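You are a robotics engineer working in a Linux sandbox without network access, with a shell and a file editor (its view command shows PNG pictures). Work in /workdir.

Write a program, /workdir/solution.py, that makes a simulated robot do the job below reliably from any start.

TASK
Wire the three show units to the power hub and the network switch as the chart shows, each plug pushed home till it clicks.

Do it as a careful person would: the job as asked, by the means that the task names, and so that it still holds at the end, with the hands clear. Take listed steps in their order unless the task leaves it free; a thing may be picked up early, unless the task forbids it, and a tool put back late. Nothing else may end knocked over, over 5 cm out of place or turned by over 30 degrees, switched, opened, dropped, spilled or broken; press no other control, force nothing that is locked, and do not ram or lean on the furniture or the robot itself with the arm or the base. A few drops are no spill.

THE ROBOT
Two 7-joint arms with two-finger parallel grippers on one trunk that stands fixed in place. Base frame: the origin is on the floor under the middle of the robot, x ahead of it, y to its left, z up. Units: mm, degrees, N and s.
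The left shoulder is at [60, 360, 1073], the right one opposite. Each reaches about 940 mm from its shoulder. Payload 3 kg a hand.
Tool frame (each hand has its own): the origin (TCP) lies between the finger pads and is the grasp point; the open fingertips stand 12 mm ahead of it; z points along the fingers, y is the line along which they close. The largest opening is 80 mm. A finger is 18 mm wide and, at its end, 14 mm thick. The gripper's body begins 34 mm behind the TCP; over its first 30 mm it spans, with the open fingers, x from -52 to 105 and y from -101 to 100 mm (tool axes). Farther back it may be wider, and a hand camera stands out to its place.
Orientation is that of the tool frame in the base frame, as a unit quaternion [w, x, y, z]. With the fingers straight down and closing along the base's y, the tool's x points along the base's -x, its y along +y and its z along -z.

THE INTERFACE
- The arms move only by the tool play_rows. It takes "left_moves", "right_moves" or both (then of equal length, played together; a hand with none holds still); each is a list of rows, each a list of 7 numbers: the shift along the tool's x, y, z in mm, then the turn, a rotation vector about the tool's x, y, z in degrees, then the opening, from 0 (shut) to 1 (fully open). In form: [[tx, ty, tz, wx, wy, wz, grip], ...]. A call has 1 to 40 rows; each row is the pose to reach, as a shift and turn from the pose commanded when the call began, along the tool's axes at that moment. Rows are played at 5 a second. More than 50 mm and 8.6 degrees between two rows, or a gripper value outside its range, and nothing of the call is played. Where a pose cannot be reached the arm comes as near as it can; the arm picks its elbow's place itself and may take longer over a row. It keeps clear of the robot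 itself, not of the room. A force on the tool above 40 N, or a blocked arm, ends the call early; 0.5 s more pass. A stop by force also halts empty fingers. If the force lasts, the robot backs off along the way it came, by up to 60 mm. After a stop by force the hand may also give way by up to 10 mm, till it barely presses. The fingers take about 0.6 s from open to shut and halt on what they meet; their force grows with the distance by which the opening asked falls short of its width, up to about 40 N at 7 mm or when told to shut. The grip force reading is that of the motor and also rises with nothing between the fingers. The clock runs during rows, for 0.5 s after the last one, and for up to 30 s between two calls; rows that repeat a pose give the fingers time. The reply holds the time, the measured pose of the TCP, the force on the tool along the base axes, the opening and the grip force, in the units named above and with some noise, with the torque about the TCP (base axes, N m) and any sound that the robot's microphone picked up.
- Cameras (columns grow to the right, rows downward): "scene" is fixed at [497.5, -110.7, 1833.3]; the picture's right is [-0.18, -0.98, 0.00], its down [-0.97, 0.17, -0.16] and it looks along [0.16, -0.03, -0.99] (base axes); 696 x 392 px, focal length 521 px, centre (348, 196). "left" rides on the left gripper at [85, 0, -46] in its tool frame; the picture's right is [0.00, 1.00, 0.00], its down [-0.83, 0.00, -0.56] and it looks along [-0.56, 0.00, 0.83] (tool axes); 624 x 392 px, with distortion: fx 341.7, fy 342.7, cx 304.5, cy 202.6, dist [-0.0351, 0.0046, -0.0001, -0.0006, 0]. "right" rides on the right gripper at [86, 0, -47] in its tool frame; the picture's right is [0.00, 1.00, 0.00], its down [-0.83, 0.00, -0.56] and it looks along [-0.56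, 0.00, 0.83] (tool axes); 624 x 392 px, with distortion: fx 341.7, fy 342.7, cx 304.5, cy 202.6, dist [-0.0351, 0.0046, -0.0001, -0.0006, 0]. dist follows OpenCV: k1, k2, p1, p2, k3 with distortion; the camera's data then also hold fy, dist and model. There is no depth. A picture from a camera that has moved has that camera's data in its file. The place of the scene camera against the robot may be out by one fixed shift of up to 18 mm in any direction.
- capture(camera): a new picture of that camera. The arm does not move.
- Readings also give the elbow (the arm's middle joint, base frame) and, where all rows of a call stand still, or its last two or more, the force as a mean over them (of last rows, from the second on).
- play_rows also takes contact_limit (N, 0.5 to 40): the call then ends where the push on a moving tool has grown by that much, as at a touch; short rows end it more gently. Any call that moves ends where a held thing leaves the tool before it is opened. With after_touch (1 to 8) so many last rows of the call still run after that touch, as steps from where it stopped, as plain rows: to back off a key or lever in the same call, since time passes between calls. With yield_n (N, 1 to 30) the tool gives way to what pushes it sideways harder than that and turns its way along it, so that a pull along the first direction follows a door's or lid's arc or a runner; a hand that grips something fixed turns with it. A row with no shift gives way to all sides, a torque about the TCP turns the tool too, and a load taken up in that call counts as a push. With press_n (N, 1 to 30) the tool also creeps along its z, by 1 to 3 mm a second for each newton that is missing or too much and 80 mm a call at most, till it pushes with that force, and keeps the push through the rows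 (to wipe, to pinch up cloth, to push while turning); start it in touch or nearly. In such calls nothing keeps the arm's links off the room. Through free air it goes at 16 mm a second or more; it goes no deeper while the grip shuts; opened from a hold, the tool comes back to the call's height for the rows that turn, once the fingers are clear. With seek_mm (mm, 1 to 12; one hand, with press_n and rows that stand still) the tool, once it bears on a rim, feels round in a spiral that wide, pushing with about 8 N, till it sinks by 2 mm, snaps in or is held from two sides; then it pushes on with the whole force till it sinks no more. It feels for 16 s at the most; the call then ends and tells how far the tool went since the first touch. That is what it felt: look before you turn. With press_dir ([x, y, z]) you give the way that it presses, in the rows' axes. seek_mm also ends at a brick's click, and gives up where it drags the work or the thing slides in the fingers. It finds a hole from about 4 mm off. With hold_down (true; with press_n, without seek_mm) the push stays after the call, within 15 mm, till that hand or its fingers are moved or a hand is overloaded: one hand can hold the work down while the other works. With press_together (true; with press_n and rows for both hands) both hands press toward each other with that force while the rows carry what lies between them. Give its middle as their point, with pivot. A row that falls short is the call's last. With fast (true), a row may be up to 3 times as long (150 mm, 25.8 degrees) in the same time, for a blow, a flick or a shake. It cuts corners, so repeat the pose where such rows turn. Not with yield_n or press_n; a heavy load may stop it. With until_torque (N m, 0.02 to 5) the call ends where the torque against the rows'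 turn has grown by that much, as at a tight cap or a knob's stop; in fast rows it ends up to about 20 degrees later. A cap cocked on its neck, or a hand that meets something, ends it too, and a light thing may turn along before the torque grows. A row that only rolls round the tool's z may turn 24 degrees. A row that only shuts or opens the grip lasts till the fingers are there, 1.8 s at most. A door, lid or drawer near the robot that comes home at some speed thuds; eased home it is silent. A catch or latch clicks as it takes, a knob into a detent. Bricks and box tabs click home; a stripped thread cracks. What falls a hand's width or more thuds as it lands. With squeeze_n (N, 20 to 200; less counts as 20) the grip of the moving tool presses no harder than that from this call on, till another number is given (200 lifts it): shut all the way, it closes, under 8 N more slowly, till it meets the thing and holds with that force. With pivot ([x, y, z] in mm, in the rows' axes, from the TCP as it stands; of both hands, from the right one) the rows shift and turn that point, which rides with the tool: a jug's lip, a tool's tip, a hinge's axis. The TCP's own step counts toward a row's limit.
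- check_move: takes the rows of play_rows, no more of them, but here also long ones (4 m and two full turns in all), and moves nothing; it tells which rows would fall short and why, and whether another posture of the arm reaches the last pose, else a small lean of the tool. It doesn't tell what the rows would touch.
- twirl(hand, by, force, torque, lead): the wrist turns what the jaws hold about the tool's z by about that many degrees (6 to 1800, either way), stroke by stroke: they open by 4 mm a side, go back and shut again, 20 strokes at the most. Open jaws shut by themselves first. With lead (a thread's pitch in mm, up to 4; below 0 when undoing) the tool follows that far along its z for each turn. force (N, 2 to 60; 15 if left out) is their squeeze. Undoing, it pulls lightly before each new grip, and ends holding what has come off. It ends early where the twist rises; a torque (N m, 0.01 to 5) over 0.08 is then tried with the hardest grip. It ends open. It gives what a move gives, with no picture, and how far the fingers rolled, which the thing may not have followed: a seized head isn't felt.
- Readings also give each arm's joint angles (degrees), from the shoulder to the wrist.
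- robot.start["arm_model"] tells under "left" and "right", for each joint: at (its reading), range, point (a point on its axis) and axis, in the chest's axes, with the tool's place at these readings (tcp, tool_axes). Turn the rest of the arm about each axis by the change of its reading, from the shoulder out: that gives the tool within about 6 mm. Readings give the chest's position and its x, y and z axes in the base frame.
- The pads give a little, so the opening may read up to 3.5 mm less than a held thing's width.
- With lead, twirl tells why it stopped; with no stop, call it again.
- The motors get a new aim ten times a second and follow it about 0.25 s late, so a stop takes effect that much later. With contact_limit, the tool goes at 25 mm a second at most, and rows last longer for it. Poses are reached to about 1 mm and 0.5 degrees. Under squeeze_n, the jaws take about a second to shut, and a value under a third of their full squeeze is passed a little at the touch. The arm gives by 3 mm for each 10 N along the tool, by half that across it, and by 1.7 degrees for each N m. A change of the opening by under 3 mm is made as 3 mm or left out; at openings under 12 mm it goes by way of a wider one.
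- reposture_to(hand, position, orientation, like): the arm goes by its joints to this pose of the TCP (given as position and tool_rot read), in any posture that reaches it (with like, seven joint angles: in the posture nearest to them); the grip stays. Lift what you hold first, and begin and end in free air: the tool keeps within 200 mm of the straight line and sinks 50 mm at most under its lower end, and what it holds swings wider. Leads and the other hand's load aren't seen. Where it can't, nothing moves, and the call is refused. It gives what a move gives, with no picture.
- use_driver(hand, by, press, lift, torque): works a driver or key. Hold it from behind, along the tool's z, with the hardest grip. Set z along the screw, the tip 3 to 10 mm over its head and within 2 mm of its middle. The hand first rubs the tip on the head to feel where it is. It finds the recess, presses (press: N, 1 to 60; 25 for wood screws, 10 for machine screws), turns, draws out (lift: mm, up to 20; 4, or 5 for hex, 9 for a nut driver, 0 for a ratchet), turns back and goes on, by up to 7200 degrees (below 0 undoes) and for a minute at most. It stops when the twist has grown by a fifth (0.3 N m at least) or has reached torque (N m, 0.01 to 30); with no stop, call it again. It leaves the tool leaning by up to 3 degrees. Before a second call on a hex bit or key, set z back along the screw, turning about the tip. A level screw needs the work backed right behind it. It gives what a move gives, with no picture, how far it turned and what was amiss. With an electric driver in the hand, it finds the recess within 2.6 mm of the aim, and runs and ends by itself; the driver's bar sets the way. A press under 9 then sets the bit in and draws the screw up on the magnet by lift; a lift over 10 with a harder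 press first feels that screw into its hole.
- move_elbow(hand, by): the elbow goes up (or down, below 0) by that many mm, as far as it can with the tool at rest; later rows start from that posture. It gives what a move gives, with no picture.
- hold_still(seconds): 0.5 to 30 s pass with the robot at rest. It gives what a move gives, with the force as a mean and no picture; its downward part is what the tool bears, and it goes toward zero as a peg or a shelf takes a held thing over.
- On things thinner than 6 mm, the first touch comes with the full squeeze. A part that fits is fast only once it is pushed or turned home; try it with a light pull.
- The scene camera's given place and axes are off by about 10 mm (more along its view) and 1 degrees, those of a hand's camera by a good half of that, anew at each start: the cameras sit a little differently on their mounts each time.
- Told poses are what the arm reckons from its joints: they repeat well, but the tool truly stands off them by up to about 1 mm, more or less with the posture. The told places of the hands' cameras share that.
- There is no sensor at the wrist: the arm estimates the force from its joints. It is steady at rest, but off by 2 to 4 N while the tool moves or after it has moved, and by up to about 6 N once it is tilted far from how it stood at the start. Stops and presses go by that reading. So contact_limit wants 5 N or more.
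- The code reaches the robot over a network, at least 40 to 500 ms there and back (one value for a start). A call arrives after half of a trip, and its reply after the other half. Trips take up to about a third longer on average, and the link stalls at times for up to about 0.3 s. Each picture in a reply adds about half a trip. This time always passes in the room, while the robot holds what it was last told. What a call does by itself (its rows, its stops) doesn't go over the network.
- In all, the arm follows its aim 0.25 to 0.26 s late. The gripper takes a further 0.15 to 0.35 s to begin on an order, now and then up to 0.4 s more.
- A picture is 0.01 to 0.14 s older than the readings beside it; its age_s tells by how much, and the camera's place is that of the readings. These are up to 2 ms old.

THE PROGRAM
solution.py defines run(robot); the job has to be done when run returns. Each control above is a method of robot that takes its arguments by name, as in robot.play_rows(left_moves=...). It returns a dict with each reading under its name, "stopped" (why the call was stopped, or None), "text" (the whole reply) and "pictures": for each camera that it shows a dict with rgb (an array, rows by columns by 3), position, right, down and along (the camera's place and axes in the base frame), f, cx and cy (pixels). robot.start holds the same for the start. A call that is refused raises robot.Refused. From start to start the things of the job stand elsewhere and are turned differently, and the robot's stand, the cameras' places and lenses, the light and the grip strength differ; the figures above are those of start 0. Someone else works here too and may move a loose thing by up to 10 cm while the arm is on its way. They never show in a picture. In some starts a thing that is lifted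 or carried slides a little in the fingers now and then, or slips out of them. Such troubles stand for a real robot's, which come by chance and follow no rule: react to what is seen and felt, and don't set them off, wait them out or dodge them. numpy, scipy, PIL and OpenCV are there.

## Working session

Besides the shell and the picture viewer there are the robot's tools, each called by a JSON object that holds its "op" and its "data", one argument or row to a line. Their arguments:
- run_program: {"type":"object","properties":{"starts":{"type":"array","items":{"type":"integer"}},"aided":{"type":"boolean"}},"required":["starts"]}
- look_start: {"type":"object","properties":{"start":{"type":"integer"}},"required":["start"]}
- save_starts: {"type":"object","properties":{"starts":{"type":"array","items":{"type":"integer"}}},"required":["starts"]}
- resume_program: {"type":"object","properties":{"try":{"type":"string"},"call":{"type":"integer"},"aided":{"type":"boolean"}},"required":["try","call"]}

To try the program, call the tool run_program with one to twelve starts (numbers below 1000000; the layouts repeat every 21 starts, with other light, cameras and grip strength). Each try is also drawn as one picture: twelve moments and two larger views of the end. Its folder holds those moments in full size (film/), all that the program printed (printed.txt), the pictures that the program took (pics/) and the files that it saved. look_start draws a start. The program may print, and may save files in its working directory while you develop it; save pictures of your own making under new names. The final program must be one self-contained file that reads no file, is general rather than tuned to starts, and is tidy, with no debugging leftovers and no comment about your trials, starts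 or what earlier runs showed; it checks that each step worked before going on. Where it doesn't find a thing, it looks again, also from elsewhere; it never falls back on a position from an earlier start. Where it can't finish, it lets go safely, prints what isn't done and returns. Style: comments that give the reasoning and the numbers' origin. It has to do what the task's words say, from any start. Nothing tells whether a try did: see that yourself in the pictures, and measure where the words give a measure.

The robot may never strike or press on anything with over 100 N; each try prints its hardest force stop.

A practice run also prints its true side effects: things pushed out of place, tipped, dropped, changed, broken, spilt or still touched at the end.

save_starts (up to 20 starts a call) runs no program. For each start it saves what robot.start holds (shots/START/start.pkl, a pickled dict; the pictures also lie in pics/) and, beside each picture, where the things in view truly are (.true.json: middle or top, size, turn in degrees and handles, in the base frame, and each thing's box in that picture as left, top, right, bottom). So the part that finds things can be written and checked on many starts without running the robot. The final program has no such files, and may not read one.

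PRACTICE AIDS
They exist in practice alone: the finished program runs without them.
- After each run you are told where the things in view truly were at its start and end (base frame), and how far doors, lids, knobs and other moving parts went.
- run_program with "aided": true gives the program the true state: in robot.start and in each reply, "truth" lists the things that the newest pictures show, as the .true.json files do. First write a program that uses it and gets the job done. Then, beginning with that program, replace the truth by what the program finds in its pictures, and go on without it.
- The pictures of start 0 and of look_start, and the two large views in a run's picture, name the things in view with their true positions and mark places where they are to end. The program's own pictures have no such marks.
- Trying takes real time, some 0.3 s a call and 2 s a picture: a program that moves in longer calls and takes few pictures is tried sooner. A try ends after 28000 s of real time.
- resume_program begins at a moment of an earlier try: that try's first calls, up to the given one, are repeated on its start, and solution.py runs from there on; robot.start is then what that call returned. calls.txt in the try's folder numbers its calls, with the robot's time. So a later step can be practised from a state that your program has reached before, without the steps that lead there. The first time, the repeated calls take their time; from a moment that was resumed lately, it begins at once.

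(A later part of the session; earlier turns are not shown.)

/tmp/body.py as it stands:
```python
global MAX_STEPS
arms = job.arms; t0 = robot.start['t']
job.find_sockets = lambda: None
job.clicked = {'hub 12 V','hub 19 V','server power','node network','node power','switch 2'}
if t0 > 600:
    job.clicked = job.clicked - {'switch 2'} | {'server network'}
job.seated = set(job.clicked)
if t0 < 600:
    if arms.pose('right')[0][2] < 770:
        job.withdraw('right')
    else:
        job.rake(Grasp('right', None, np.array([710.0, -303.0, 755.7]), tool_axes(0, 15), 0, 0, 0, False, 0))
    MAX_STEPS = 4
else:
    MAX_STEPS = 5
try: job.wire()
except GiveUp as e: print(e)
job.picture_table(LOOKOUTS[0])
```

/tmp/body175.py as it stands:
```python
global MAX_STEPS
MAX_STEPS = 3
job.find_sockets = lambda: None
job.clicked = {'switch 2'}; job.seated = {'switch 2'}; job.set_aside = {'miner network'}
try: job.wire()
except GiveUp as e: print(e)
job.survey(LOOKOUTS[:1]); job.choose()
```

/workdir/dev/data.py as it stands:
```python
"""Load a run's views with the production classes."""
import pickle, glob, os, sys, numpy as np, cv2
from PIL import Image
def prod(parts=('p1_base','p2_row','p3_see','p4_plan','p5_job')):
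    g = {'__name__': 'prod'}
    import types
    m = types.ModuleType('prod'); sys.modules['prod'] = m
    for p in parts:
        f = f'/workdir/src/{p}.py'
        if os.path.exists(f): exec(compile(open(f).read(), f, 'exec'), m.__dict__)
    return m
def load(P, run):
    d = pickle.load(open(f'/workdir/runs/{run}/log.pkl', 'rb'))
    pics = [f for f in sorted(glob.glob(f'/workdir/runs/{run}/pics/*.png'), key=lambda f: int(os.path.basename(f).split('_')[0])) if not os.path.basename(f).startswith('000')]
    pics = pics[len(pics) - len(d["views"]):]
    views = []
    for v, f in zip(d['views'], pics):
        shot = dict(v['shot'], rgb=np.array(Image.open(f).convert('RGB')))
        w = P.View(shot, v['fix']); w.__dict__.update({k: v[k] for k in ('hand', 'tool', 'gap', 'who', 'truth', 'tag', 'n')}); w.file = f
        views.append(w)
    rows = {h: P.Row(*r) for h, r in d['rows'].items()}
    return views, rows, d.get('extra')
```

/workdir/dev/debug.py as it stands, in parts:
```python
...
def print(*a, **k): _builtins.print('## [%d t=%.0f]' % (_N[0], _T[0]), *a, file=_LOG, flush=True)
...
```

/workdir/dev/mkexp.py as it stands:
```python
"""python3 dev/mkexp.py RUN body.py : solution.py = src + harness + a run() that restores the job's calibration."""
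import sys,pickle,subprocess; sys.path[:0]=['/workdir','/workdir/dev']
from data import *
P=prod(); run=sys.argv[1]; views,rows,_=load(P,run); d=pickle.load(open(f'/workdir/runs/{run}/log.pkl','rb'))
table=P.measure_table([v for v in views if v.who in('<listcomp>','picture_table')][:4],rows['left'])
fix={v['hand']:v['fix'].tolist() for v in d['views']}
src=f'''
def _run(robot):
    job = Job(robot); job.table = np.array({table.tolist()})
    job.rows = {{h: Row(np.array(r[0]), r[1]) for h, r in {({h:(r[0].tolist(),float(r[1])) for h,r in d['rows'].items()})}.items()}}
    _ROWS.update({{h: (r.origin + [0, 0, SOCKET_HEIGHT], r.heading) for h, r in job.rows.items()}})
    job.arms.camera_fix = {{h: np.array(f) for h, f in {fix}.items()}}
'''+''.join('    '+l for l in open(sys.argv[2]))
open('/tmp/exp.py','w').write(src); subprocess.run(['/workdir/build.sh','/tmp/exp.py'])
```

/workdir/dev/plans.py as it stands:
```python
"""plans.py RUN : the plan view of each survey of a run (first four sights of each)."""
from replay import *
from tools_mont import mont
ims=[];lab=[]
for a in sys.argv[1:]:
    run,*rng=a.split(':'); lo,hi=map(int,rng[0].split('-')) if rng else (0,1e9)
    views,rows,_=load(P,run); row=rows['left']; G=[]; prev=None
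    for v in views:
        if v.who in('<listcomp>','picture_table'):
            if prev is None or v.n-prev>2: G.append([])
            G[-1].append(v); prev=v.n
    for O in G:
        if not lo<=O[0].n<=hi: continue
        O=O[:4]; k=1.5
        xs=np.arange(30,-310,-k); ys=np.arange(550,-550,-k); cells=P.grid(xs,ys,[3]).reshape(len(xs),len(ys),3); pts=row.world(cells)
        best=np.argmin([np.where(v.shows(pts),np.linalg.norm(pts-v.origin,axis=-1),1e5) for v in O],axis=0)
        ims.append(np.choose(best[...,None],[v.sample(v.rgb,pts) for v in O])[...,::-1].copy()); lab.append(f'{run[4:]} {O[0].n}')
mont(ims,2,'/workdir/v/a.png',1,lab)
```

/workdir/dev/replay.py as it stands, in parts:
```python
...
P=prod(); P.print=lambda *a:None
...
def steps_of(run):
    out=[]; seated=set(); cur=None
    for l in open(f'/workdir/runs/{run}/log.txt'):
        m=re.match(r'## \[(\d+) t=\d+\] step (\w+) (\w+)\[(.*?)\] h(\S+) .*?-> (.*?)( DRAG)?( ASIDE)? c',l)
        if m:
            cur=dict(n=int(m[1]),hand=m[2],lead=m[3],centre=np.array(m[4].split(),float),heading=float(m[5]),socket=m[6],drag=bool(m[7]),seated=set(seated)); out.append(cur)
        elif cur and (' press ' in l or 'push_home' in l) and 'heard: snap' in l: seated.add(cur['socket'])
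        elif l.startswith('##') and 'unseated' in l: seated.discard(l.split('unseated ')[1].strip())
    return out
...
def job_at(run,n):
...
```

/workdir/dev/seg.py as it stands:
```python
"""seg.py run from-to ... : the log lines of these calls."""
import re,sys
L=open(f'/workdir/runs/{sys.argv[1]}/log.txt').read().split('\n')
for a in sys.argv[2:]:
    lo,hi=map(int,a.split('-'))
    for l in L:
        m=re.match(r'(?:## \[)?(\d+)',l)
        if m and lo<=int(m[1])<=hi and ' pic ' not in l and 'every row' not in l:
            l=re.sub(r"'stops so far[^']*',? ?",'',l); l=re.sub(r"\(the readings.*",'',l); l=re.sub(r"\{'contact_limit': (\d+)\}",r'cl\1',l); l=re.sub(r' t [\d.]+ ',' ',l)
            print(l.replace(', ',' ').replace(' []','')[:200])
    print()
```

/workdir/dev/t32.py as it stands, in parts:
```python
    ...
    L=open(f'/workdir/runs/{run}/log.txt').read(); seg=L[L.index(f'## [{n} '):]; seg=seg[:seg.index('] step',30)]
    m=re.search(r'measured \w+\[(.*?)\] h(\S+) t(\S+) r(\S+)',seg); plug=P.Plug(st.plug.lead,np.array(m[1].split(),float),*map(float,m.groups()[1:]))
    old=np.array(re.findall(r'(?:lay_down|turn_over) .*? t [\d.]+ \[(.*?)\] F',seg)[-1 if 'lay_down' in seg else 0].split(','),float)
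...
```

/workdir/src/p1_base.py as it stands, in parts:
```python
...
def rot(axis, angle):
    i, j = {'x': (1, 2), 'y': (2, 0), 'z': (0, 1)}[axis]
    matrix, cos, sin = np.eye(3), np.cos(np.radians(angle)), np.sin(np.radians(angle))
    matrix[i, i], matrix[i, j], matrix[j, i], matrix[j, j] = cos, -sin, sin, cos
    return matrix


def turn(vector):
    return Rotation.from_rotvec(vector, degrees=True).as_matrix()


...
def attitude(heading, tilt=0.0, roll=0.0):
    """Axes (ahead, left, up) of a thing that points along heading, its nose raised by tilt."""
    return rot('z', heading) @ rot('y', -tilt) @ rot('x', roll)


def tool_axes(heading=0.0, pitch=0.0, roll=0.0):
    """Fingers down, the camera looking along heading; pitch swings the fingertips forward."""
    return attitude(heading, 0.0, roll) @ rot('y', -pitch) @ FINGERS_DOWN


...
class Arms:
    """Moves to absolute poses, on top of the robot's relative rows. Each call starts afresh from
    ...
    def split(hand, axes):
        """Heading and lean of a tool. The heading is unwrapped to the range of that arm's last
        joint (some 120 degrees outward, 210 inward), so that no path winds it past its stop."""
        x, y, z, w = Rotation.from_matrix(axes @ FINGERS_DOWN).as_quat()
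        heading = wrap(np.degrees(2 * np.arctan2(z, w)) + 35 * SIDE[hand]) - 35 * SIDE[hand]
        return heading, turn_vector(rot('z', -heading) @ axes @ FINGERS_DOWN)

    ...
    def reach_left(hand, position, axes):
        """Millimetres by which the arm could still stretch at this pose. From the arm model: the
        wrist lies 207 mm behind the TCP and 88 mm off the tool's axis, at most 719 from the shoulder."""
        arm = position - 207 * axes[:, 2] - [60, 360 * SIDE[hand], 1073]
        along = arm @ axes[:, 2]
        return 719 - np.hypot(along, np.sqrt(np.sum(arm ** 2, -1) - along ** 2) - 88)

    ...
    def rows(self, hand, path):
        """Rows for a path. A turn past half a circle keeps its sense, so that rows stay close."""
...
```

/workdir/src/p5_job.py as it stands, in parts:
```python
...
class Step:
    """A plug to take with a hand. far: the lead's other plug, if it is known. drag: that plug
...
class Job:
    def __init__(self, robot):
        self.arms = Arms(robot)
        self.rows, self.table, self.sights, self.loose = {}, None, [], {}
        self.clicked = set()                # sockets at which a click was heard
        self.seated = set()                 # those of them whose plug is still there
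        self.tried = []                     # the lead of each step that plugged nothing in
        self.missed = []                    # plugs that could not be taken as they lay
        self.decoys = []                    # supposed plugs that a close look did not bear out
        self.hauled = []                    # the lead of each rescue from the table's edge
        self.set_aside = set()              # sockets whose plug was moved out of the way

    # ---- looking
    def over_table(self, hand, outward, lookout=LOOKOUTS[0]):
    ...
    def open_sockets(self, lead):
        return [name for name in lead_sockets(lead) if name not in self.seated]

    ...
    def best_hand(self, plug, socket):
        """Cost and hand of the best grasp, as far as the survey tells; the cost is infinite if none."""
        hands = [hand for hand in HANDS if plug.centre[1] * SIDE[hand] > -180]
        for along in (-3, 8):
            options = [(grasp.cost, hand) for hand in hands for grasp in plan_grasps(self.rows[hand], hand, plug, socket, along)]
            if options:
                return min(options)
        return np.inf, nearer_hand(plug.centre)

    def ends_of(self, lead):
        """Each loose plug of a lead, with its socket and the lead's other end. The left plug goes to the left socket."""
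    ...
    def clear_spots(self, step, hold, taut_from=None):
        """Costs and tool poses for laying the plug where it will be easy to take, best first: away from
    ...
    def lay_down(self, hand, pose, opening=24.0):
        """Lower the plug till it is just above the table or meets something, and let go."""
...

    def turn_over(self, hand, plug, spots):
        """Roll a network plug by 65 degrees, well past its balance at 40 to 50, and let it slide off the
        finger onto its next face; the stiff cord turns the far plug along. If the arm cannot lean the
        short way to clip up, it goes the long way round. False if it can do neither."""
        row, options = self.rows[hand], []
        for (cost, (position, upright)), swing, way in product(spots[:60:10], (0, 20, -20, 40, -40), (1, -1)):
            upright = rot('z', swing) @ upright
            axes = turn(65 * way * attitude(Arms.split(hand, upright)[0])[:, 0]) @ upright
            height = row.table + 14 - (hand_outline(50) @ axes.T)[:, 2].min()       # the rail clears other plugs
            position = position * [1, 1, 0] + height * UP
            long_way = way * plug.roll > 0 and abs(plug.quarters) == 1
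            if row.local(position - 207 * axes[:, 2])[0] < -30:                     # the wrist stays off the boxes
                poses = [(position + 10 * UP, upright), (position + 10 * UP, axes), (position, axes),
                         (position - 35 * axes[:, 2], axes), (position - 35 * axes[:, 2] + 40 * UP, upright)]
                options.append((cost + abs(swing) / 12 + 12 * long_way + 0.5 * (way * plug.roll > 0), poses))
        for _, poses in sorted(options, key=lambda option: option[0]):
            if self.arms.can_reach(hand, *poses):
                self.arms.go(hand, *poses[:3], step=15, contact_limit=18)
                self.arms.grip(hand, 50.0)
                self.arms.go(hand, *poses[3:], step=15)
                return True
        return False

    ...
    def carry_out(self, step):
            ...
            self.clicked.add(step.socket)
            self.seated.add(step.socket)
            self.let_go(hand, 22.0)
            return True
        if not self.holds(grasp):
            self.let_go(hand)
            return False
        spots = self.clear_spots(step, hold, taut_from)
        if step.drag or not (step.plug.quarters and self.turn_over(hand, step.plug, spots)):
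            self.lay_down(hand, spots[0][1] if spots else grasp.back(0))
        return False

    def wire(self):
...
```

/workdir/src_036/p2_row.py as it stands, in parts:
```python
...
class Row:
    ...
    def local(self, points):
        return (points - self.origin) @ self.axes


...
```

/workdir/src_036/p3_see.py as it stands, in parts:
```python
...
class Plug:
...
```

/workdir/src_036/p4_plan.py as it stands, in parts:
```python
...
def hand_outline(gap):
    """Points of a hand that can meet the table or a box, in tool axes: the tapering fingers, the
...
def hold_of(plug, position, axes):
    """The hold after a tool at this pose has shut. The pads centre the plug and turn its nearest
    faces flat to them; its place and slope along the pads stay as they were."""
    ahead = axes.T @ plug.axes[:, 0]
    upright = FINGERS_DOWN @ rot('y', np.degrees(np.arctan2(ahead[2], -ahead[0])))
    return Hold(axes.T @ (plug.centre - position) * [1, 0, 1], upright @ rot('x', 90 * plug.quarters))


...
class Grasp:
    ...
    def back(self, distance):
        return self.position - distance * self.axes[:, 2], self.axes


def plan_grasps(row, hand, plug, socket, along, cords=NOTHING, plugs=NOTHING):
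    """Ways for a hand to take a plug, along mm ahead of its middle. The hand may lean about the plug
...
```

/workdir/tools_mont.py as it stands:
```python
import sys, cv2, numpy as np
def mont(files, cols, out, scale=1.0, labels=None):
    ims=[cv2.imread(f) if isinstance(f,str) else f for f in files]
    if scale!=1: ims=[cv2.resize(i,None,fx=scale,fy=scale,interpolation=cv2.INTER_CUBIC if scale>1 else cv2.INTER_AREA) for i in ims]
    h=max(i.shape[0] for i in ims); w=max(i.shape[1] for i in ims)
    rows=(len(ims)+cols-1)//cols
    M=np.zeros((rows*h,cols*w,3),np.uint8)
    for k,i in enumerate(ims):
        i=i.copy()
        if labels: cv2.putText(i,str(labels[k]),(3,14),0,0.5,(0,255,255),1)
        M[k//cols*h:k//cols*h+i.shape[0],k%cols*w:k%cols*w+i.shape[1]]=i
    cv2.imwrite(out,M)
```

{"op": "resume_program", "data": {
  "try": "019_start175",
  "call": 279
}}

```text
start 175: the program ran to its end; ended at 674 s after 96 calls; force stops 0; side effects: none; picture: runs/038_start175/film.png
truly, at the start (base frame, mm): red power lead middle [758.0, 311.0, 743.0]; red power plug middle [760.0, 489.0, 745.0], turned 0.0 degrees; red power plug middle [757.0, 133.0, 745.0], turned 180.0 degrees; blue network lead middle [681.0, -180.0, 743.0]; blue network plug middle [682.0, -359.0, 746.0], turned -180.0 degrees; blue network plug middle [681.0, 0.0, 746.0], turned 0.0 degrees; white power lead middle [676.0, 281.0, 743.0]; white power plug middle [690.0, 96.0, 745.0], turned -176.0 degrees; white power plug middle [662.0, 466.0, 745.0], turned 4.0 degrees; yellow network lead middle [658.0, -3.0, 743.0]; yellow network plug middle [653.0, 254.0, 746.0], turned 5.0 degrees; yellow network plug middle [647.0, -260.0, 746.0], turned 177.0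 degrees; black power lead middle [625.0, 153.0, 742.0]; black power plug middle [623.0, 449.0, 745.0], turned 1.0 degrees; black power plug middle [628.0, -143.0, 745.0], turned -179.0 degrees; green network lead middle [790.0, -253.0, 745.0]
truly, at the end (base frame, mm): red power lead middle [758.0, 311.0, 743.0]; red power plug middle [760.0, 489.0, 745.0], turned 0.0 degrees; red power plug middle [757.0, 133.0, 745.0], turned 180.0 degrees; blue network lead middle [641.0, -167.0, 746.0]; blue network plug middle [681.0, -341.0, 746.0], turned -170.0 degrees; blue network plug middle [595.0, 7.0, 747.0], turned 14.0 degrees; white power lead middle [676.0, 281.0, 743.0]; white power plug middle [688.0, 96.0, 745.0], turned -178.0 degrees; white power plug middle [662.0, 466.0, 745.0], turned 4.0 degrees; yellow network lead middle [659.0, -5.0, 743.0]; yellow network plug middle [653.0, 253.0, 746.0], turned 5.0 degrees; yellow network plug middle [647.0, -262.0, 746.0], turned 177.0 degrees; black power lead middle [621.0, 145.0, 742.0]; black power plug middle [623.0, 441.0, 745.0], turned 1.0 degrees; black power plug middle [624.0, -149.0, 745.0], turned -169.0 degrees; green network lead middle [664.0, -119.0, 754.0]
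```

```bash
cd /workdir && python3 dev/steps.py 038_start175 | cut -c1-170; python3 dev/seg.py 038_start175 13-32 | cut -c1-150; python3 dev/mkexp.py 024_start209 /tmp/body.py
```

```text
== 038_start175
  34 L green[691 54 745] h49 m0.43 -> node network | z749.0 t-4.6 r-61 m0.81 | p5 r16 w11.5 q4.6 move c11.0 gap10.3 turn_over
  66 L green[721 44 745] h39 m0.42 -> node network | z748.6 t-2.5 r-67 m0.80 | p7 r11 w11.5 q4.5 move c10.4 gap12.0 turn_over
[89 t=665] too many steps failed
  96 L green[684 57 745] h58 m0.46 -> node network
[96 t=673] END real 202 cpu 19
13 park left  [596.7 475.6 947.5] F [-0.4 -1.2 -1.1] gap 80.0  Jl21,14,-34,8,-18
14 look_closely right  [542.1 -140.9 844.0] F [-0.9 -0.3 1.7] gap 79.4  Jr64,22,-34,31,-4
16 look_closely right  [554.6 -251.0 843.6] F [0.6 0.8 1.1] gap 79.4  Jr51,19,-32,36,-20
18 touch_down right  [540.2 -194.0 797.7] F [-1.4 2.2 0.9] gap 12.7  Jr61,30,-34,40,8
19 touch_down right  [542.9 -194.5 781.2] F [-0.2 1.1 1.4] gap 12.7  Jr58,32,-30,43,6
20 touch_down right cl8 [546.7 -196.6 759.3] F [-1.7 0.8 1.1] gap 12.7  Jr53,35,-26,45,4
21 haul_in right  [546.7 -196.6 759.3] F [-1.5 0.6 1.2] gap 3.2  Jr53,35,-26,45,4
22 haul_in right cl14 [682.2 -75.8 883.0] F [-0.8 -0.6 -0.6] gap 3.2  Jr51,38,-34,75,74
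23 haul_in right cl14 [670.1 -52.6 819.7] F [1.3 -1.8 0.8] gap 3.2  Jr54,45,-33,72,80
24 lay_down right cl14 [620.0 -89.7 832.8] F [-0.3 0.9 -0.3] gap 3.0  Jr73,49,-51,36,97
25 lay_down right  [620.1 -89.0 798.7] F [-0.4 0.1 1.3] gap 3.0  Jr71,52,-48,38,96
26 lay_down right cl7 [619.1 -90.4 780.3] F [-1.3 1.1 0.0] gap 3.0  Jr70,54,-46,39,96
27 let_go right  [619.1 -90.4 780.4] F [-1.5 1.2 0.1] gap 70.1  Jr70,54,-46,39,96
28 withdraw right  [619.6 -84.8 849.6] F [0.2 1.6 0.8] gap 70.1  Jr74,48,-52,35,97
29 picture_table left+right  [596.4 474.6 946.0] F [-0.3 -1.1 -0.4] gap 80.0  Jl21,14,-34,8,-18 Jr62,24,-39,21,13
32 picture_table left+right  [595.3 189.6 946.1] F [0.0 -0.4 0.4] gap 80.0  Jl40,15,-24,9,11 Jr49,15,-52,15,-13
```

{"op": "resume_program", "data": {
  "try": "024_start209",
  "call": 309
}}

```text
start 209: the program ran to its end; ended at 897 s after 132 calls; force stops 0; side effects: none; picture: runs/039_start209/film.png
truly, at the start (base frame, mm): red power lead middle [753.0, 133.0, 743.0]; red power plug middle [765.0, 310.0, 745.0], turned -1.0 degrees; red power plug middle [735.0, -44.0, 745.0], turned 175.0 degrees; blue network lead middle [602.0, -211.0, 743.0]; blue network plug middle [623.0, -389.0, 746.0], turned -173.0 degrees; blue network plug middle [581.0, -32.0, 746.0], turned 7.0 degrees; white power lead middle [725.0, 186.0, 743.0]; white power plug middle [690.0, 3.0, 745.0], turned 168.0 degrees; white power plug middle [748.0, 370.0, 745.0], turned -6.0 degrees; yellow network lead middle [662.0, -198.0, 743.0]; yellow network plug middle [664.0, 59.0, 746.0], turned -1.0 degrees; yellow network plug middle [660.0, -456.0, 746.0], turned 179.0 degrees; black power lead middle [706.0, -17.0, 742.0]; black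 power plug middle [656.0, 274.0, 745.0], turned 10.0 degrees; black power plug middle [756.0, -309.0, 745.0], turned -170.0 degrees; green network lead middle [728.0, -336.0, 743.0]
truly, at the end (base frame, mm): red power lead middle [704.0, 102.0, 762.0]; red power plug middle [788.0, 190.0, 774.0], turned -90.0 degrees; red power plug middle [788.0, 64.0, 774.0], turned -90.0 degrees; blue network lead middle [602.0, -211.0, 743.0]; blue network plug middle [625.0, -389.0, 746.0], turned -173.0 degrees; blue network plug middle [580.0, -33.0, 746.0], turned 7.0 degrees; white power lead middle [709.0, 45.0, 759.0]; white power plug middle [788.0, -76.0, 774.0], turned -90.0 degrees; white power plug middle [788.0, 150.0, 774.0], turned -90.0 degrees; yellow network lead middle [695.0, -166.0, 756.0]; yellow network plug middle [789.0, 16.0, 775.0], turned -90.0 degrees; yellow network plug middle [790.0, -350.0, 775.0], turned -90.0 degrees; black power lead middle [714.0, -19.0, 747.0]; black power plug middle [659.0, 252.0, 745.0], turned -2.0 degrees; black power plug middle [788.0, -216.0, 774.0], turned -89.0 degrees; green network lead middle [702.0, -263.0, 757.0]
```

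```bash
cd /workdir && python3 dev/steps.py 039_start209 | cut -c1-170; grep -c haul_in runs/039_start209/log.txt; cd dev; python3 plans.py 038_start175
```

```text
== 039_start209
  34 R black[662 -304 744] h-102 m0.52 -> miner power ASIDE | z745.9 t2.3 r0 m0.52 | p6 r-4 w10.2 q1.1 D c1.6 gap9.0 lay_down
  58 R green[715 -399 744] h-45 m0.67 -> switch 2 | z746.7 t-2.2 r3 m0.79 | p14 r-0 w14.0 q4.0 D c0.2 gap13.1 SNAP
  82 R yellow[658 -411 744] h-79 m0.57 -> switch 1 | z745.9 t-0.7 r1 m0.70 | p3 r-11 w14.0 q0.4 D c2.2 gap13.1 nosnap SNAP
 107 R black[588 -314 744] h-144 m0.65 -> miner power | z746.4 t0.0 r0 m0.69 | p10 r-0 w10.2 q4.2 D c4.3 gap9.0 SNAP
[126 t=891] too many steps failed
[132 t=896] END real 935 cpu 18
3
```

View /workdir/v/a.png

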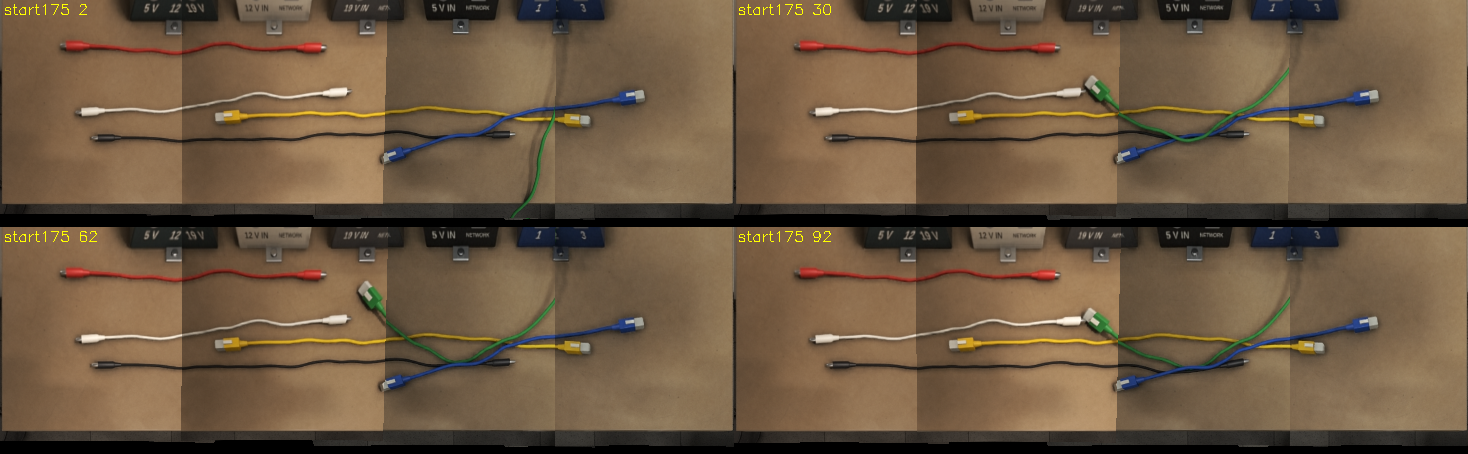

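```bash
cd /workdir && for r in runs/01[5679]_* runs/024_* runs/036_* runs/03[23]_*; do python3 dev/steps.py $(basename $r) 2>/dev/null | awk -v r=$(basename $r) '/turn_over/{print r, $0}'; done | cut -c1-160 | awk '{k=$1; c[k]++; l[k]=l[k] "\n" $0} END{for(k in c){n++; t+=c[k]; if(c[k]>1) print l[k]}; print n, t}'; python3 dev/seg.py 038_start175 34-92 | cut -c1-150 | grep -v "picture_table\|look_closely"
```

```text
024_start197  317 L yellow[600 182 744] h116 m0.40 -> server network | z745.8 t-0.4 r92 m0.70 | p10 r-0 w11.5 q3.9 move c12.6 gap12.2 turn_over
024_start197  346 R yellow[691 -272 744] h-90 m0.31 -> switch 1 | z749.4 t-1.5 r-77 m0.64 | p9 r0 w11.5 q3.6 move c11.0 gap11.9 turn_over
024_start197  371 R yellow[704 -343 744] h-90 m0.41 -> switch 1 | z750.6 t-12.0 r-90 m0.72 | p-2 r8 w11.5 q5.0 move c10.3 gap12.1 turn_over

016_start135  276 R blue[898 -107 745] h-100 m0.26 -> miner network | z805.4 t-8.4 r-139 m0.59 | p10 r-0 w4.4 q5.0 move c13.6 gap3.2 turn_over
016_start135  303 R blue[707 -373 745] h-97 m0.53 -> switch 3 | z747.0 t0.3 r-89 m0.84 | p0 r8 w11.5 q4.2 move c10.7 gap11.9 turn_over
016_start135  326 R blue[776 -363 745] h-63 m0.55 -> switch 3 | z747.2 t0.1 r-87 m0.85 | p-16 r16 w11.5 q-0.7 move c13.8 gap11.5 turn_over
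016_start135  397 R blue[707 -393 745] h-92 m0.53 -> switch 3 | z747.7 t-0.3 r-89 m0.83 | p-0 r0 w11.5 q5.0 move c10.4 gap12.2 turn_over
016_start135  515 R blue[717 -396 745] h-84 m0.53 -> switch 3 | z747.2 t0.0 r-88 m0.85 | p0 r-0 w11.5 q5.0 move c10.4 gap11.9 turn_over

019_start175   99 L green[684 -65 745] h9 m0.30 -> node network | z747.1 t-3.2 r-90 m0.78 | p7 r0 w11.5 q4.0 move c10.3 gap12.2 turn_over
019_start175  131 L green[666 -38 745] h19 m0.41 -> node network | z752.3 t0.2 r-72 m0.79 | p10 r4 w11.5 q5.0 move c10.2 gap12.2 turn_over
019_start175  171 L green[645 -48 745] h22 m0.40 -> node network | z748.5 t-2.5 r-73 m0.75 | p7 r4 w11.5 q4.4 move c10.2 gap12.2 turn_over
019_start175  203 L green[650 -59 745] h15 m0.38 -> node network | z750.2 t2.0 r-77 m0.75 | p12 r-0 w11.5 q4.3 move c10.0 gap12.2 turn_over
019_start175  235 L green[641 -65 745] h26 m0.36 -> node network | z748.7 t-3.7 r-65 m0.80 | p6 r11 w11.5 q4.8 move c10.4 gap12.2 turn_over
13 23
## [34 t=578] step left green[691.9 54.2 745.4] h49 t0.0 r0 m0.43 -> node network c0.0
## [40 t=591] measured green[689.6 55.8 749.0] h42 t-4.6 r-61 m0.81
## [41 t=591] grasp left [680.8 45.1 757.1] h40 p5 r16 w11.5 q4.6 move c11.0
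42 touch_down left  [685.5 35.3 795.1] F [1.7 -0.5 0.2] gap 21.1  Jl45,59,-23,10,66
43 touch_down left  [683.2 38.9 778.0] F [0.5 -1.2 -0.2] gap 21.1  Jl45,60,-22,10,65
44 touch_down left cl8 [681.1 44.3 759.7] F [-1.2 -0.7 3.9] gap 20.7  Jl45,61,-22,11,66
45 pick left  [681.0 44.7 758.7] F [0.7 -1.4 1.6] gap 10.3  Jl45,62,-22,10,66
46 pick left cl16 [666.9 20.1 823.3] F [-1.3 -1.9 -0.6] gap 10.3  Jl53,47,-26,13,68
47 check left ['left hand would fall short: row 3 4 5 6 7 8 (row 3: the arm is stretched; short by 1.0 mm and 11.0 degrees; another posture of the arm
48 check left ['left hand would fall short: row 3 4 5 6 7 8 (row 3: the arm is stretched; short by 0.0 mm and 18.0 degrees; another posture of the arm
49 check left ['left hand would fall short: row 4 5 6 7 (row 4: the arm is stretched; short by 1.0 mm and 21.0 degrees; another posture of the arm rea
50 check left ['left hand would fall short: row 4 5 6 7 (row 4: the arm is stretched; short by 1.0 mm and 15.0 degrees; another posture of the arm rea
51 check left ['left hand would fall short: row 4 5 6 7 (row 4: the arm is stretched; short by 2.0 mm and 19.0 degrees; another posture of the arm rea
52 check left ['left hand would fall short: row 3 4 5 6 7 8 (row 3: the arm is stretched; short by 1.0 mm and 4.0 degrees; another posture of the arm 
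53 check left ['left hand would fall short: row 4 5 6 7 (row 4: the arm is stretched; short by 2.0 mm and 16.0 degrees; another posture of the arm rea
54 check left ['left hand would fall short: row 4 5 6 7 (row 4: the arm is stretched; short by 0.0 mm and 13.0 degrees; another posture of the arm rea
55 check left ['left hand would fall short: row 6 7 8 9 11 (row 6: joint 7 at its end (1 is at the shoulder); short by 0.0 mm and 7.0 degrees; another
56 check left ['left hand would fall short: row 4 5 6 7 (row 4: the arm is stretched; short by 0.0 mm and 12.0 degrees; another posture of the arm rea
58 turn_over left cl18 [690.6 20.1 832.2] F [1.9 -0.3 1.6] gap 10.3  Jl73,68,-42,31,116
59 turn_over left  [690.4 19.9 832.1] F [1.8 -0.7 1.6] gap 50.4  Jl73,68,-42,32,116
60 turn_over left  [658.1 22.6 887.0] F [1.2 -1.0 0.5] gap 50.4  Jl64,46,-40,21,93
## [66 t=625] step left green[721.6 44.1 745.4] h39 t0.0 r0 m0.42 -> node network c0.0
67 park right  [596.5 -376.3 945.6] F [-1.7 2.4 0.1] gap 80.0  Jr48,15,-50,15,-12
## [73 t=640] measured green[718.9 46.1 748.6] h36 t-2.5 r-67 m0.80
## [74 t=640] grasp left [716.5 42.6 756.0] h35 p7 r11 w11.5 q4.5 move c10.4
75 touch_down left  [715.9 33.5 794.2] F [-0.4 -1.5 0.4] gap 20.9  Jl50,63,-32,20,56
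76 touch_down left  [716.5 38.4 777.9] F [-1.1 -0.7 1.4] gap 20.9  Jl49,65,-32,20,56
77 touch_down left cl8 [717.0 41.9 758.1] F [-0.4 -1.4 3.9] gap 20.9  Jl48,66,-31,20,56
78 pick left  [717.0 41.4 758.4] F [0.3 -1.6 4.0] gap 12.0  Jl49,66,-31,20,56
79 pick left cl16 [697.3 21.4 822.9] F [0.5 -0.9 1.3] gap 12.0  Jl55,52,-32,22,55
80 check left ['left hand would fall short: row 3 4 5 6 7 8 (row 3: the arm is stretched; short by 2.0 mm and 10.0 degrees; another posture of the arm
81 check left ['left hand would fall short: row 4 5 6 7 (row 4: the arm is stretched; short by 0.0 mm and 21.0 degrees; another posture of the arm rea
82 check left ['left hand would fall short: row 4 5 6 7 (row 4: the arm is stretched; short by 2.0 mm and 15.0 degrees; another posture of the arm rea
83 check left ['left hand would fall short: row 4 5 6 7 (row 4: the arm is stretched; short by 2.0 mm and 16.0 degrees; another posture of the arm rea
84 check left ['left hand would fall short: row 4 5 6 7 8 (row 4: the arm is stretched; short by 1.0 mm and 23.0 degrees; another posture of the arm r
85 check left ['left hand would fall short: row 4 5 6 7 (row 4: the arm is stretched; short by 0.0 mm and 14.0 degrees; another posture of the arm rea
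87 turn_over left cl18 [693.3 29.0 832.6] F [2.0 -0.8 1.6] gap 12.0  Jl73,68,-43,28,118
88 turn_over left  [693.2 28.9 832.4] F [1.8 -0.9 1.1] gap 50.0  Jl73,68,-43,29,118
89 turn_over left  [683.3 29.3 837.5] F [2.7 -0.3 2.0] gap 50.0 ['left hand out of reach approached as far as the arm can: row 2 (row 2: joint 6 7 at 
## [89 t=665] too many steps failed
```

```bash
cd /workdir && for r in runs/01[4-9]_* runs/02[1-4]_* runs/03[2-6]_*; do s=${r##*start}; if [ $((s%21)) = 7 ]; then echo $r; python3 dev/steps.py $(basename $r) 2>/dev/null | grep green | cut -c1-170; fi; done; echo; for r in runs/01[5679]_* runs/024_* runs/036_*; do python3 dev/steps.py $(basename $r) 2>/dev/null | awk -v r=$(basename $r) '/turn_over/{print r, $0}'; done | cut -c1-160 | awk '{k=$1; c[k]++; l[k]=$0} END{for(k in c){if(c[k]==1) print l[k]}}'
```

```text
runs/014_start7
  67 R green[814 -460 745] h-79 m0.59 -> switch 2 DRAG | z746.7 t-3.6 r1 m0.82 | p6 r-0 w14.0 q5.0 D c0.0 gap13.1 draw_out SNAP
  98 R green[714 -141 745] h13 m0.58 -> node network | z746.9 t-7.7 r-1 m0.80 | p14 r-0 w14.0 q5.0 D c0.5 gap13.3 SNAP
runs/016_start112
  67 R green[819 -458 744] h-79 m0.58 -> switch 2 DRAG | z745.7 t-1.3 r2 m0.78 | p9 r-0 w14.0 q4.2 D c0.0 gap13.2 draw_out SNAP
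  92 L green[680 -53 744] h25 m0.59 -> node network | z746.1 t-7.5 r2 m0.80 | p3 r4 w14.0 q3.6 D c0.2 gap13.2 SNAP
runs/017_start154
  73 R green[814 -458 745] h-78 m0.60 -> switch 2 DRAG | z746.0 t-1.7 r2 m0.80 | p8 r-0 w14.0 q5.0 D c0.0 gap13.2 draw_out SNAP
 104 L green[678 -59 745] h20 m0.70 -> node network | z746.4 t-6.8 r1 m0.79 | p3 r4 w14.0 q3.5 D c0.2 gap13.2 SNAP
runs/019_start175
  67 R green[816 -459 745] h-79 m0.56 -> switch 2 DRAG | z745.6 t-1.1 r1 m0.78 | p9 r-0 w14.0 q4.3 D c0.0 gap13.1 draw_out nosnap SNAP
  99 L green[684 -65 745] h9 m0.30 -> node network | z747.1 t-3.2 r-90 m0.78 | p7 r0 w11.5 q4.0 move c10.3 gap12.2 turn_over
 131 L green[666 -38 745] h19 m0.41 -> node network | z752.3 t0.2 r-72 m0.79 | p10 r4 w11.5 q5.0 move c10.2 gap12.2 turn_over
 171 L green[645 -48 745] h22 m0.40 -> node network | z748.5 t-2.5 r-73 m0.75 | p7 r4 w11.5 q4.4 move c10.2 gap12.2 turn_over
 203 L green[650 -59 745] h15 m0.38 -> node network | z750.2 t2.0 r-77 m0.75 | p12 r-0 w11.5 q4.3 move c10.0 gap12.2 turn_over
 235 L green[641 -65 745] h26 m0.36 -> node network | z748.7 t-3.7 r-65 m0.80 | p6 r11 w11.5 q4.8 move c10.4 gap12.2 turn_over
 676 R green[814 -193 745] h125 m0.14 -> node network cinf | None
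 729 R green[787 -242 745] h106 m0.11 -> node network cinf | None
runs/021_start175
  36 R green[552 41 745] h96 m0.66 -> node network | z749.0 t-9.9 r-17 m0.79 | p12 r-4 w14.0 q5.0 D c0.6 gap13.1 SNAP
runs/023_start175
  12 L green[685 -65 745] h11 m0.31 -> node network | z747.5 t-2.9 r-90 m0.79 | p1 r-0 w11.5 q3.7 move c10.2 gap15.6
  32 L green[684 -58 745] h22 m0.58 -> node network | z746.9 t-7.1 r5 m0.80 | p10 r0 w4.4 q5.0 move c11.2 gap3.2 lay_down
  60 L green[695 41 745] h60 m0.56 -> node network
runs/024_start196
  73 R green[817 -459 744] h-79 m0.60 -> switch 2 DRAG | z746.6 t-2.3 r1 m0.80 | p8 r0 w14.0 q4.8 D c0.0 gap13.0 draw_out SNAP
 104 L green[678 -37 744] h33 m0.68 -> node network | z746.0 t-4.5 r4 m0.78 | p5 r8 w14.0 q3.3 D c0.4 gap13.3 SNAP
runs/032_start175
runs/033_start175
runs/034_start175
runs/035_start175
runs/036_start217
  73 R green[816 -459 745] h-80 m0.60 -> switch 2 DRAG | z745.8 t-1.4 r1 m0.80 | p9 r-0 w14.0 q4.3 D c0.0 gap13.1 draw_out SNAP
 104 L green[681 -43 745] h28 m0.68 -> node network | z746.4 t-5.2 r4 m0.78 | p5 r8 w14.0 q3.3 D c0.4 gap13.1 SNAP

024_start207   43 R blue[580 -438 744] h-93 m0.31 -> switch 3 | z746.7 t0.3 r-90 m0.82 | p10 r-0 w11.5 q5.0 move c10.0 gap12.2 turn_over
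024_start195  138 L yellow[697 249 744] h96 m0.33 -> server network ASIDE | z746.1 t1.5 r93 m0.70 | p5 r-4 w11.5 q4.9 move c10.4 gap12.1 turn_over
016_start123  162 R blue[580 -438 745] h-91 m0.31 -> switch 3 | z746.9 t0.0 r-90 m0.83 | p10 r-0 w11.5 q5.0 move c10.0 gap12.2 turn_over thud
017_start152  134 R green[678 -3 745] h34 m0.47 -> node network | z747.8 t0.3 r-78 m0.79 | p0 r4 w11.5 q3.6 move c10.6 gap11.8 turn_over
017_start153  138 L yellow[698 249 745] h96 m0.31 -> server network ASIDE | z745.8 t1.3 r89 m0.71 | p5 r-4 w11.5 q4.0 move c10.4 gap12.1 turn_over
015_start111  217 R yellow[705 -260 746] h-86 m0.43 -> switch 1 | z746.5 t0.8 r-89 m0.75 | p1 r11 w11.5 q1.8 move c11.7 gap11.9 turn_over
019_start165   43 R blue[578 -438 745] h-93 m0.26 -> switch 3 | z747.2 t-0.0 r-89 m0.80 | p10 r-0 w11.5 q5.0 move c10.0 gap12.0 turn_over
036_start216   91 L yellow[695 250 744] h98 m0.32 -> server network ASIDE | z745.9 t1.3 r91 m0.70 | p1 r-4 w11.5 q5.0 move c10.6 gap12.2 turn_over
015_start106  371 L blue[735 94 745] h65 m0.31 -> miner network | z746.1 t-0.2 r91 m0.79 | p4 r-11 w11.5 q-2.7 move c16.7 gap10.0 turn_over
036_start228   43 R blue[711 -121 745] h44 m0.46 -> miner network ASIDE | z748.7 t1.1 r90 m0.83 | p11 r-0 w11.5 q3.9 move c10.2 gap12.0 turn_over
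```

```bash
cd /workdir/dev && cat > t41.py <<'E'
"""Feasible short-way turn-overs by the reach model."""
from replay import *
from itertools import product
for a in sys.argv[1:]:
    run,n=a.split(':'); 
    if run.startswith('038'):
        import replay; so=replay.steps_of
        def s2(r):
            S=so(r)
            for s in S: s['seated']|={'switch 2'}
            return S
        replay.steps_of=s2
    J,st=job_at(run,int(n))
    L=open(f'/workdir/runs/{run}/log.txt').read(); seg=L[L.index(f'## [{n} '):]; seg=seg[:seg.index('] step',30)]
    m=re.search(r'measured \w+\[(.*?)\] h(\S+) t(\S+) r(\S+)',seg); plug=P.Plug(st.plug.lead,np.array(m[1].split(),float),*map(float,m.groups()[1:]))
    far=[e[2] for e in J.ends_of(plug.lead) if e[1]==st.socket][0]
    print(a,plug,st.hand,'tied' if len(J.open_sockets(plug.lead))==1 else 'loose')
    for hand in P.HANDS:
        row=J.rows[hand]; step=P.Step(0,hand,plug,st.socket,far,False,False)
        hold=P.hold_of(plug,plug.centre+[0,0,8],P.tool_axes(plug.heading,10)); spots=J.clear_spots(step,hold); opts=[]
        for (k,(cost,(position,upright))),swing in product(list(enumerate(spots))[::3],(0,20,-20,40,-40,60,-60)):
            way=-np.sign(plug.roll); upright=P.rot('z',swing)@upright; h=P.Arms.split(hand,upright)[0]
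            axes=P.turn(65*way*P.attitude(h)[:,0])@upright
            position=position*[1,1,0]+(row.table+14-(P.hand_outline(50)@axes.T)[:,2].min())*P.UP
            r=min(P.Arms.reach_left(hand,position-d*axes[:,2],axes) for d in (0,35))
            if row.local(position-207*axes[:,2])[0]<-30 and r>3: opts.append((round(cost+abs(swing)/12,1),k,swing,round(h),position.round(),round(r)))
        print('  ',hand,len(spots),'best spot',round(spots[0][0],1),spots[0][1][0].round(),len(opts),sorted(opts,key=lambda o:o[0])[:2])
E
python3 t41.py 038_start175:34 019_start175:99 017_start152:134 024_start197:346 016_start135:397 015_start106:371 015_start111:217; python3 steps.py 024_start197 | grep yellow | cut -c1-160;  python3 steps.py 016_start135 | grep blue | cut -c1-160
```

```text
038_start175:34 green[689.6 55.8 749.0] h42 t-4.6 r-61 m0.00 left tied
   left 178 best spot 10.1 [694.  33. 753.] 55 [(np.float64(20.5), 18, 60, -213, array([610.,  33., 833.]), 43), (np.float64(21.8), 30, 60, -213, array([616.,  21., 833.]), 36)]
   right 265 best spot 10.1 [682.  51. 754.] 352 [(np.float64(13.5), 0, -40, 34, array([682.,  51., 834.]), 71), (np.float64(14.7), 9, -20, 66, array([611.,  39., 834.]), 22)]
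019_start175:99 green[682.5 -65.4 747.1] h10 t-3.2 r-90 m0.00 left tied
   left 177 best spot 12.4 [694.  39. 753.] 53 [(np.float64(22.7), 36, 40, 141, array([574., -45., 833.]), 42), (np.float64(23.3), 24, 60, 145, array([604.,  63., 833.]), 53)]
   right 268 best spot 12.2 [593. -87. 754.] 386 [(np.float64(14.9), 6, -20, 84, array([581., -69., 834.]), 13), (np.float64(15.3), 9, -20, 82, array([575., -51., 834.]), 21)]
017_start152:134 green[676.8 -2.8 747.8] h34 t0.3 r-78 m0.00 right tied
   left 192 best spot 7.8 [633.   3. 753.] 36 [(np.float64(23.3), 57, 60, -215, array([615.,  -9., 832.]), 44), (np.float64(26.1), 72, 60, -211, array([621., -51., 832.]), 40)]
   right 256 best spot 7.9 [633.   2. 754.] 281 [(np.float64(11.2), 0, -40, 42, array([633.,   2., 833.]), 84), (np.float64(12.9), 0, -60, 22, array([633.,   2., 833.]), 153)]
024_start197:346 yellow[685.7 -268.7 749.4] h-93 t-1.5 r-77 m0.00 right loose
   left 189 best spot 11.6 [ 587. -214.  753.] 403 [(np.float64(11.6), 0, 0, -93, array([ 587., -214.,  832.]), 126), (np.float64(12.7), 3, 0, -94, array([ 581., -214.,  832.]), 130)]
   right 296 best spot 4.8 [ 662. -334.  754.] 693 [(np.float64(4.8), 0, 0, -85, array([ 662., -334.,  833.]), 286), (np.float64(5.5), 3, 0, -92, array([ 590., -268.,  833.]), 355)]
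016_start135:397 blue[705.9 -392.2 747.7] h-92 t-0.3 r-89 m0.00 right loose
   left 209 best spot 26.4 [ 598. -225.  754.] 208 [(np.float64(26.4), 0, 0, -93, array([ 598., -225.,  833.]), 110), (np.float64(27.6), 3, 0, -98, array([ 586., -219.,  833.]), 124)]
   right 281 best spot 2.8 [ 680. -382.  754.] 658 [(np.float64(2.8), 0, 0, -77, array([ 680., -382.,  833.]), 262), (np.float64(3.9), 3, 0, -77, array([ 680., -370.,  833.]), 261)]
015_start106:371 blue[730.9 88.3 746.1] h73 t-0.2 r91 m0.00 left loose
   left 280 best spot 10.5 [629. 109. 753.] 641 [(np.float64(10.5), 0, 0, 93, array([629., 109., 832.]), 270), (np.float64(11.3), 3, 0, 93, array([629.,  97., 832.]), 264)]
   right 278 best spot 9.7 [623.  98. 754.] 632 [(np.float64(9.7), 0, 0, 94, array([623.,  98., 833.]), 179), (np.float64(10.2), 3, 0, 94, array([623., 110., 833.]), 172)]
015_start111:217 yellow[703.3 -259.3 746.5] h-91 t0.8 r-89 m0.00 right loose
   left 136 best spot 15.6 [ 642. -140.  754.] 310 [(np.float64(15.6), 0, 0, -98, array([ 642., -140.,  833.]), 140), (np.float64(17.0), 3, 0, -99, array([ 636., -128.,  833.]), 152)]
   right 289 best spot 2.6 [ 675. -241.  755.] 679 [(np.float64(2.6), 0, 0, -92, array([ 675., -241.,  834.]), 273), (np.float64(4.0), 3, 0, -93, array([ 669., -229.,  834.]), 277)]
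 239 R yellow[665 -196 744] h-97 m0.55 -> switch 1 ASIDE | z746.5 t-5.3 r1 m0.66 | p-1 r8 w14.0 q3.5 D c0.9 gap12.9 lay_down
 317 L yellow[600 182 744] h116 m0.40 -> server network | z745.8 t-0.4 r92 m0.70 | p10 r-0 w11.5 q3.9 move c12.6 gap12.2 turn_over
 346 R yellow[691 -272 744] h-90 m0.31 -> switch 1 | z749.4 t-1.5 r-77 m0.64 | p9 r0 w11.5 q3.6 move c11.0 gap11.9 turn_over
 371 R yellow[704 -343 744] h-90 m0.41 -> switch 1 | z750.6 t-12.0 r-90 m0.72 | p-2 r8 w11.5 q5.0 move c10.3 gap12.1 turn_over
 396 R yellow[705 -353 744] h-77 m0.48 -> switch 1 | z748.2 t-11.9 r3 m0.72 | p-2 r11 w14.0 q4.5 D c0.4 gap13.1 SNAP
 420 L yellow[615 167 744] h102 m0.67 -> server network | z744.8 t-2.4 r1 m0.66 | p2 r-8 w14.0 q2.7 D c1.8 gap13.2 SNAP
 239 R blue[897 -110 745] h-99 m0.26 -> miner network | z800.5 t-37.0 r151 m0.57 | p10 r0 w4.4 q5.0 move c11.2 gap0.0
 263 R blue[904 -194 745] h-106 m0.28 -> miner network | None
 276 R blue[898 -107 745] h-100 m0.26 -> miner network | z805.4 t-8.4 r-139 m0.59 | p10 r-0 w4.4 q5.0 move c13.6 gap3.2 turn_over
 303 R blue[707 -373 745] h-97 m0.53 -> switch 3 | z747.0 t0.3 r-89 m0.84 | p0 r8 w11.5 q4.2 move c10.7 gap11.9 turn_over
 326 R blue[776 -363 745] h-63 m0.55 -> switch 3 | z747.2 t0.1 r-87 m0.85 | p-16 r16 w11.5 q-0.7 move c13.8 gap11.5 turn_over
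 397 R blue[707 -393 745] h-92 m0.53 -> switch 3 | z747.7 t-0.3 r-89 m0.83 | p-0 r0 w11.5 q5.0 move c10.4 gap12.2 turn_over
 515 R blue[717 -396 745] h-84 m0.53 -> switch 3 | z747.2 t0.0 r-88 m0.85 | p0 r-0 w11.5 q5.0 move c10.4 gap11.9 turn_over
 540 R blue[623 -51 745] h118 m0.77 -> miner network | z746.0 t-1.6 r1 m0.85 | p8 r0 w14.0 q4.8 D c0.0 gap13.0 SNAP
 564 R blue[713 -432 745] h-89 m0.61 -> switch 3 | z749.1 t-1.8 r25 m0.85 | p8 r11 w14.0 q4.1 D c0.5 gap13.0 SNAP
```

```bash
cd /workdir && python3 - <<'E'
p='src/p5_job.py'; s=open(p).read()
def rep(old,new):
    global s
    assert s.count(old)==1,(s.count(old),old); s=s.replace(old,new)
rep('''        self.set_aside = set()              # sockets whose plug was moved out of the way
''','''        self.set_aside = set()              # sockets whose plug was moved out of the way
        self.unturned = {}                  # per socket, the hand that last could not turn its plug over
''')
rep('''            options = [(grasp.cost, hand) for hand in hands for grasp in plan_grasps(self.rows[hand], hand, plug, socket, along)]
''','''            options = [(grasp.cost + 15 * (self.unturned.get(socket) == hand), hand)
                       for hand in hands for grasp in plan_grasps(self.rows[hand], hand, plug, socket, along)]
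''')
rep('''    def turn_over(self, hand, plug, spots):
        """Roll a network plug by 65 degrees, well past its balance at 40 to 50, and let it slide off the
        finger onto its next face; the stiff cord turns the far plug along. If the arm cannot lean the
        short way to clip up, it goes the long way round. False if it can do neither."""
''','''    def turn_over(self, hand, plug, spots, either_way):
        """Roll a network plug by 65 degrees, well past its balance at 40 to 50, and let it slide off the
        finger onto its next face; the stiff cord turns the far plug along. The long way round to clip up
        is a last resort, as a cord that is plugged in twists back. False if the arm cannot lean so."""
''')
rep('''            if row.local(position - 207 * axes[:, 2])[0] < -30:                     # the wrist stays off the boxes
''','''            wrist_clear = row.local(position - 207 * axes[:, 2])[0] < -30           # of the boxes
            if wrist_clear and (either_way or not long_way):
''')
rep('''        if step.drag or not (step.plug.quarters and self.turn_over(hand, step.plug, spots)):
            self.lay_down(hand, spots[0][1] if spots else grasp.back(0))
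        return False
''','''        second_try = self.unturned.pop(step.socket, None) is not None
        if step.plug.quarters and not step.drag:
            if self.turn_over(hand, step.plug, spots, second_try):
                return False
            self.unturned[step.socket] = hand
        self.lay_down(hand, spots[0][1] if spots else grasp.back(0))
        return False
''')
open(p,'w').write(s)
E
sed -i 's/MAX_STEPS = 3/MAX_STEPS = 5/' /tmp/body175.py; python3 dev/mkexp.py 019_start175 /tmp/body175.py
```

```text
(no output)
```

{"op": "resume_program", "data": {
  "try": "019_start175",
  "call": 279
}}

```text
start 175: the program ran to its end; ended at 748 s after 144 calls; force stops 0; side effects: none; picture: runs/040_start175/film.png
truly, at the start (base frame, mm): red power lead middle [758.0, 311.0, 743.0]; red power plug middle [760.0, 489.0, 745.0], turned 0.0 degrees; red power plug middle [757.0, 133.0, 745.0], turned 180.0 degrees; blue network lead middle [681.0, -180.0, 743.0]; blue network plug middle [682.0, -359.0, 746.0], turned -180.0 degrees; blue network plug middle [681.0, 0.0, 746.0], turned 0.0 degrees; white power lead middle [676.0, 281.0, 743.0]; white power plug middle [690.0, 96.0, 745.0], turned -176.0 degrees; white power plug middle [662.0, 466.0, 745.0], turned 4.0 degrees; yellow network lead middle [658.0, -3.0, 743.0]; yellow network plug middle [653.0, 254.0, 746.0], turned 5.0 degrees; yellow network plug middle [647.0, -260.0, 746.0], turned 177.0 degrees; black power lead middle [625.0, 153.0, 742.0]; black power plug middle [623.0, 449.0, 745.0], turned 1.0 degrees; black power plug middle [628.0, -143.0, 745.0], turned -179.0 degrees; green network lead middle [790.0, -253.0, 745.0]
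truly, at the end (base frame, mm): red power lead middle [758.0, 311.0, 743.0]; red power plug middle [760.0, 489.0, 745.0], turned 0.0 degrees; red power plug middle [757.0, 133.0, 745.0], turned 180.0 degrees; blue network lead middle [648.0, -166.0, 746.0]; blue network plug middle [681.0, -342.0, 746.0], turned -172.0 degrees; blue network plug middle [597.0, 6.0, 747.0], turned 21.0 degrees; white power lead middle [676.0, 282.0, 743.0]; white power plug middle [691.0, 98.0, 745.0], turned -174.0 degrees; white power plug middle [662.0, 467.0, 745.0], turned 4.0 degrees; yellow network lead middle [655.0, -4.0, 743.0]; yellow network plug middle [653.0, 254.0, 746.0], turned 4.0 degrees; yellow network plug middle [648.0, -261.0, 746.0], turned 176.0 degrees; black power lead middle [625.0, 146.0, 742.0]; black power plug middle [623.0, 442.0, 745.0], turned 1.0 degrees; black power plug middle [627.0, -149.0, 745.0], turned -179.0 degrees; green network lead middle [657.0, -133.0, 755.0]
```

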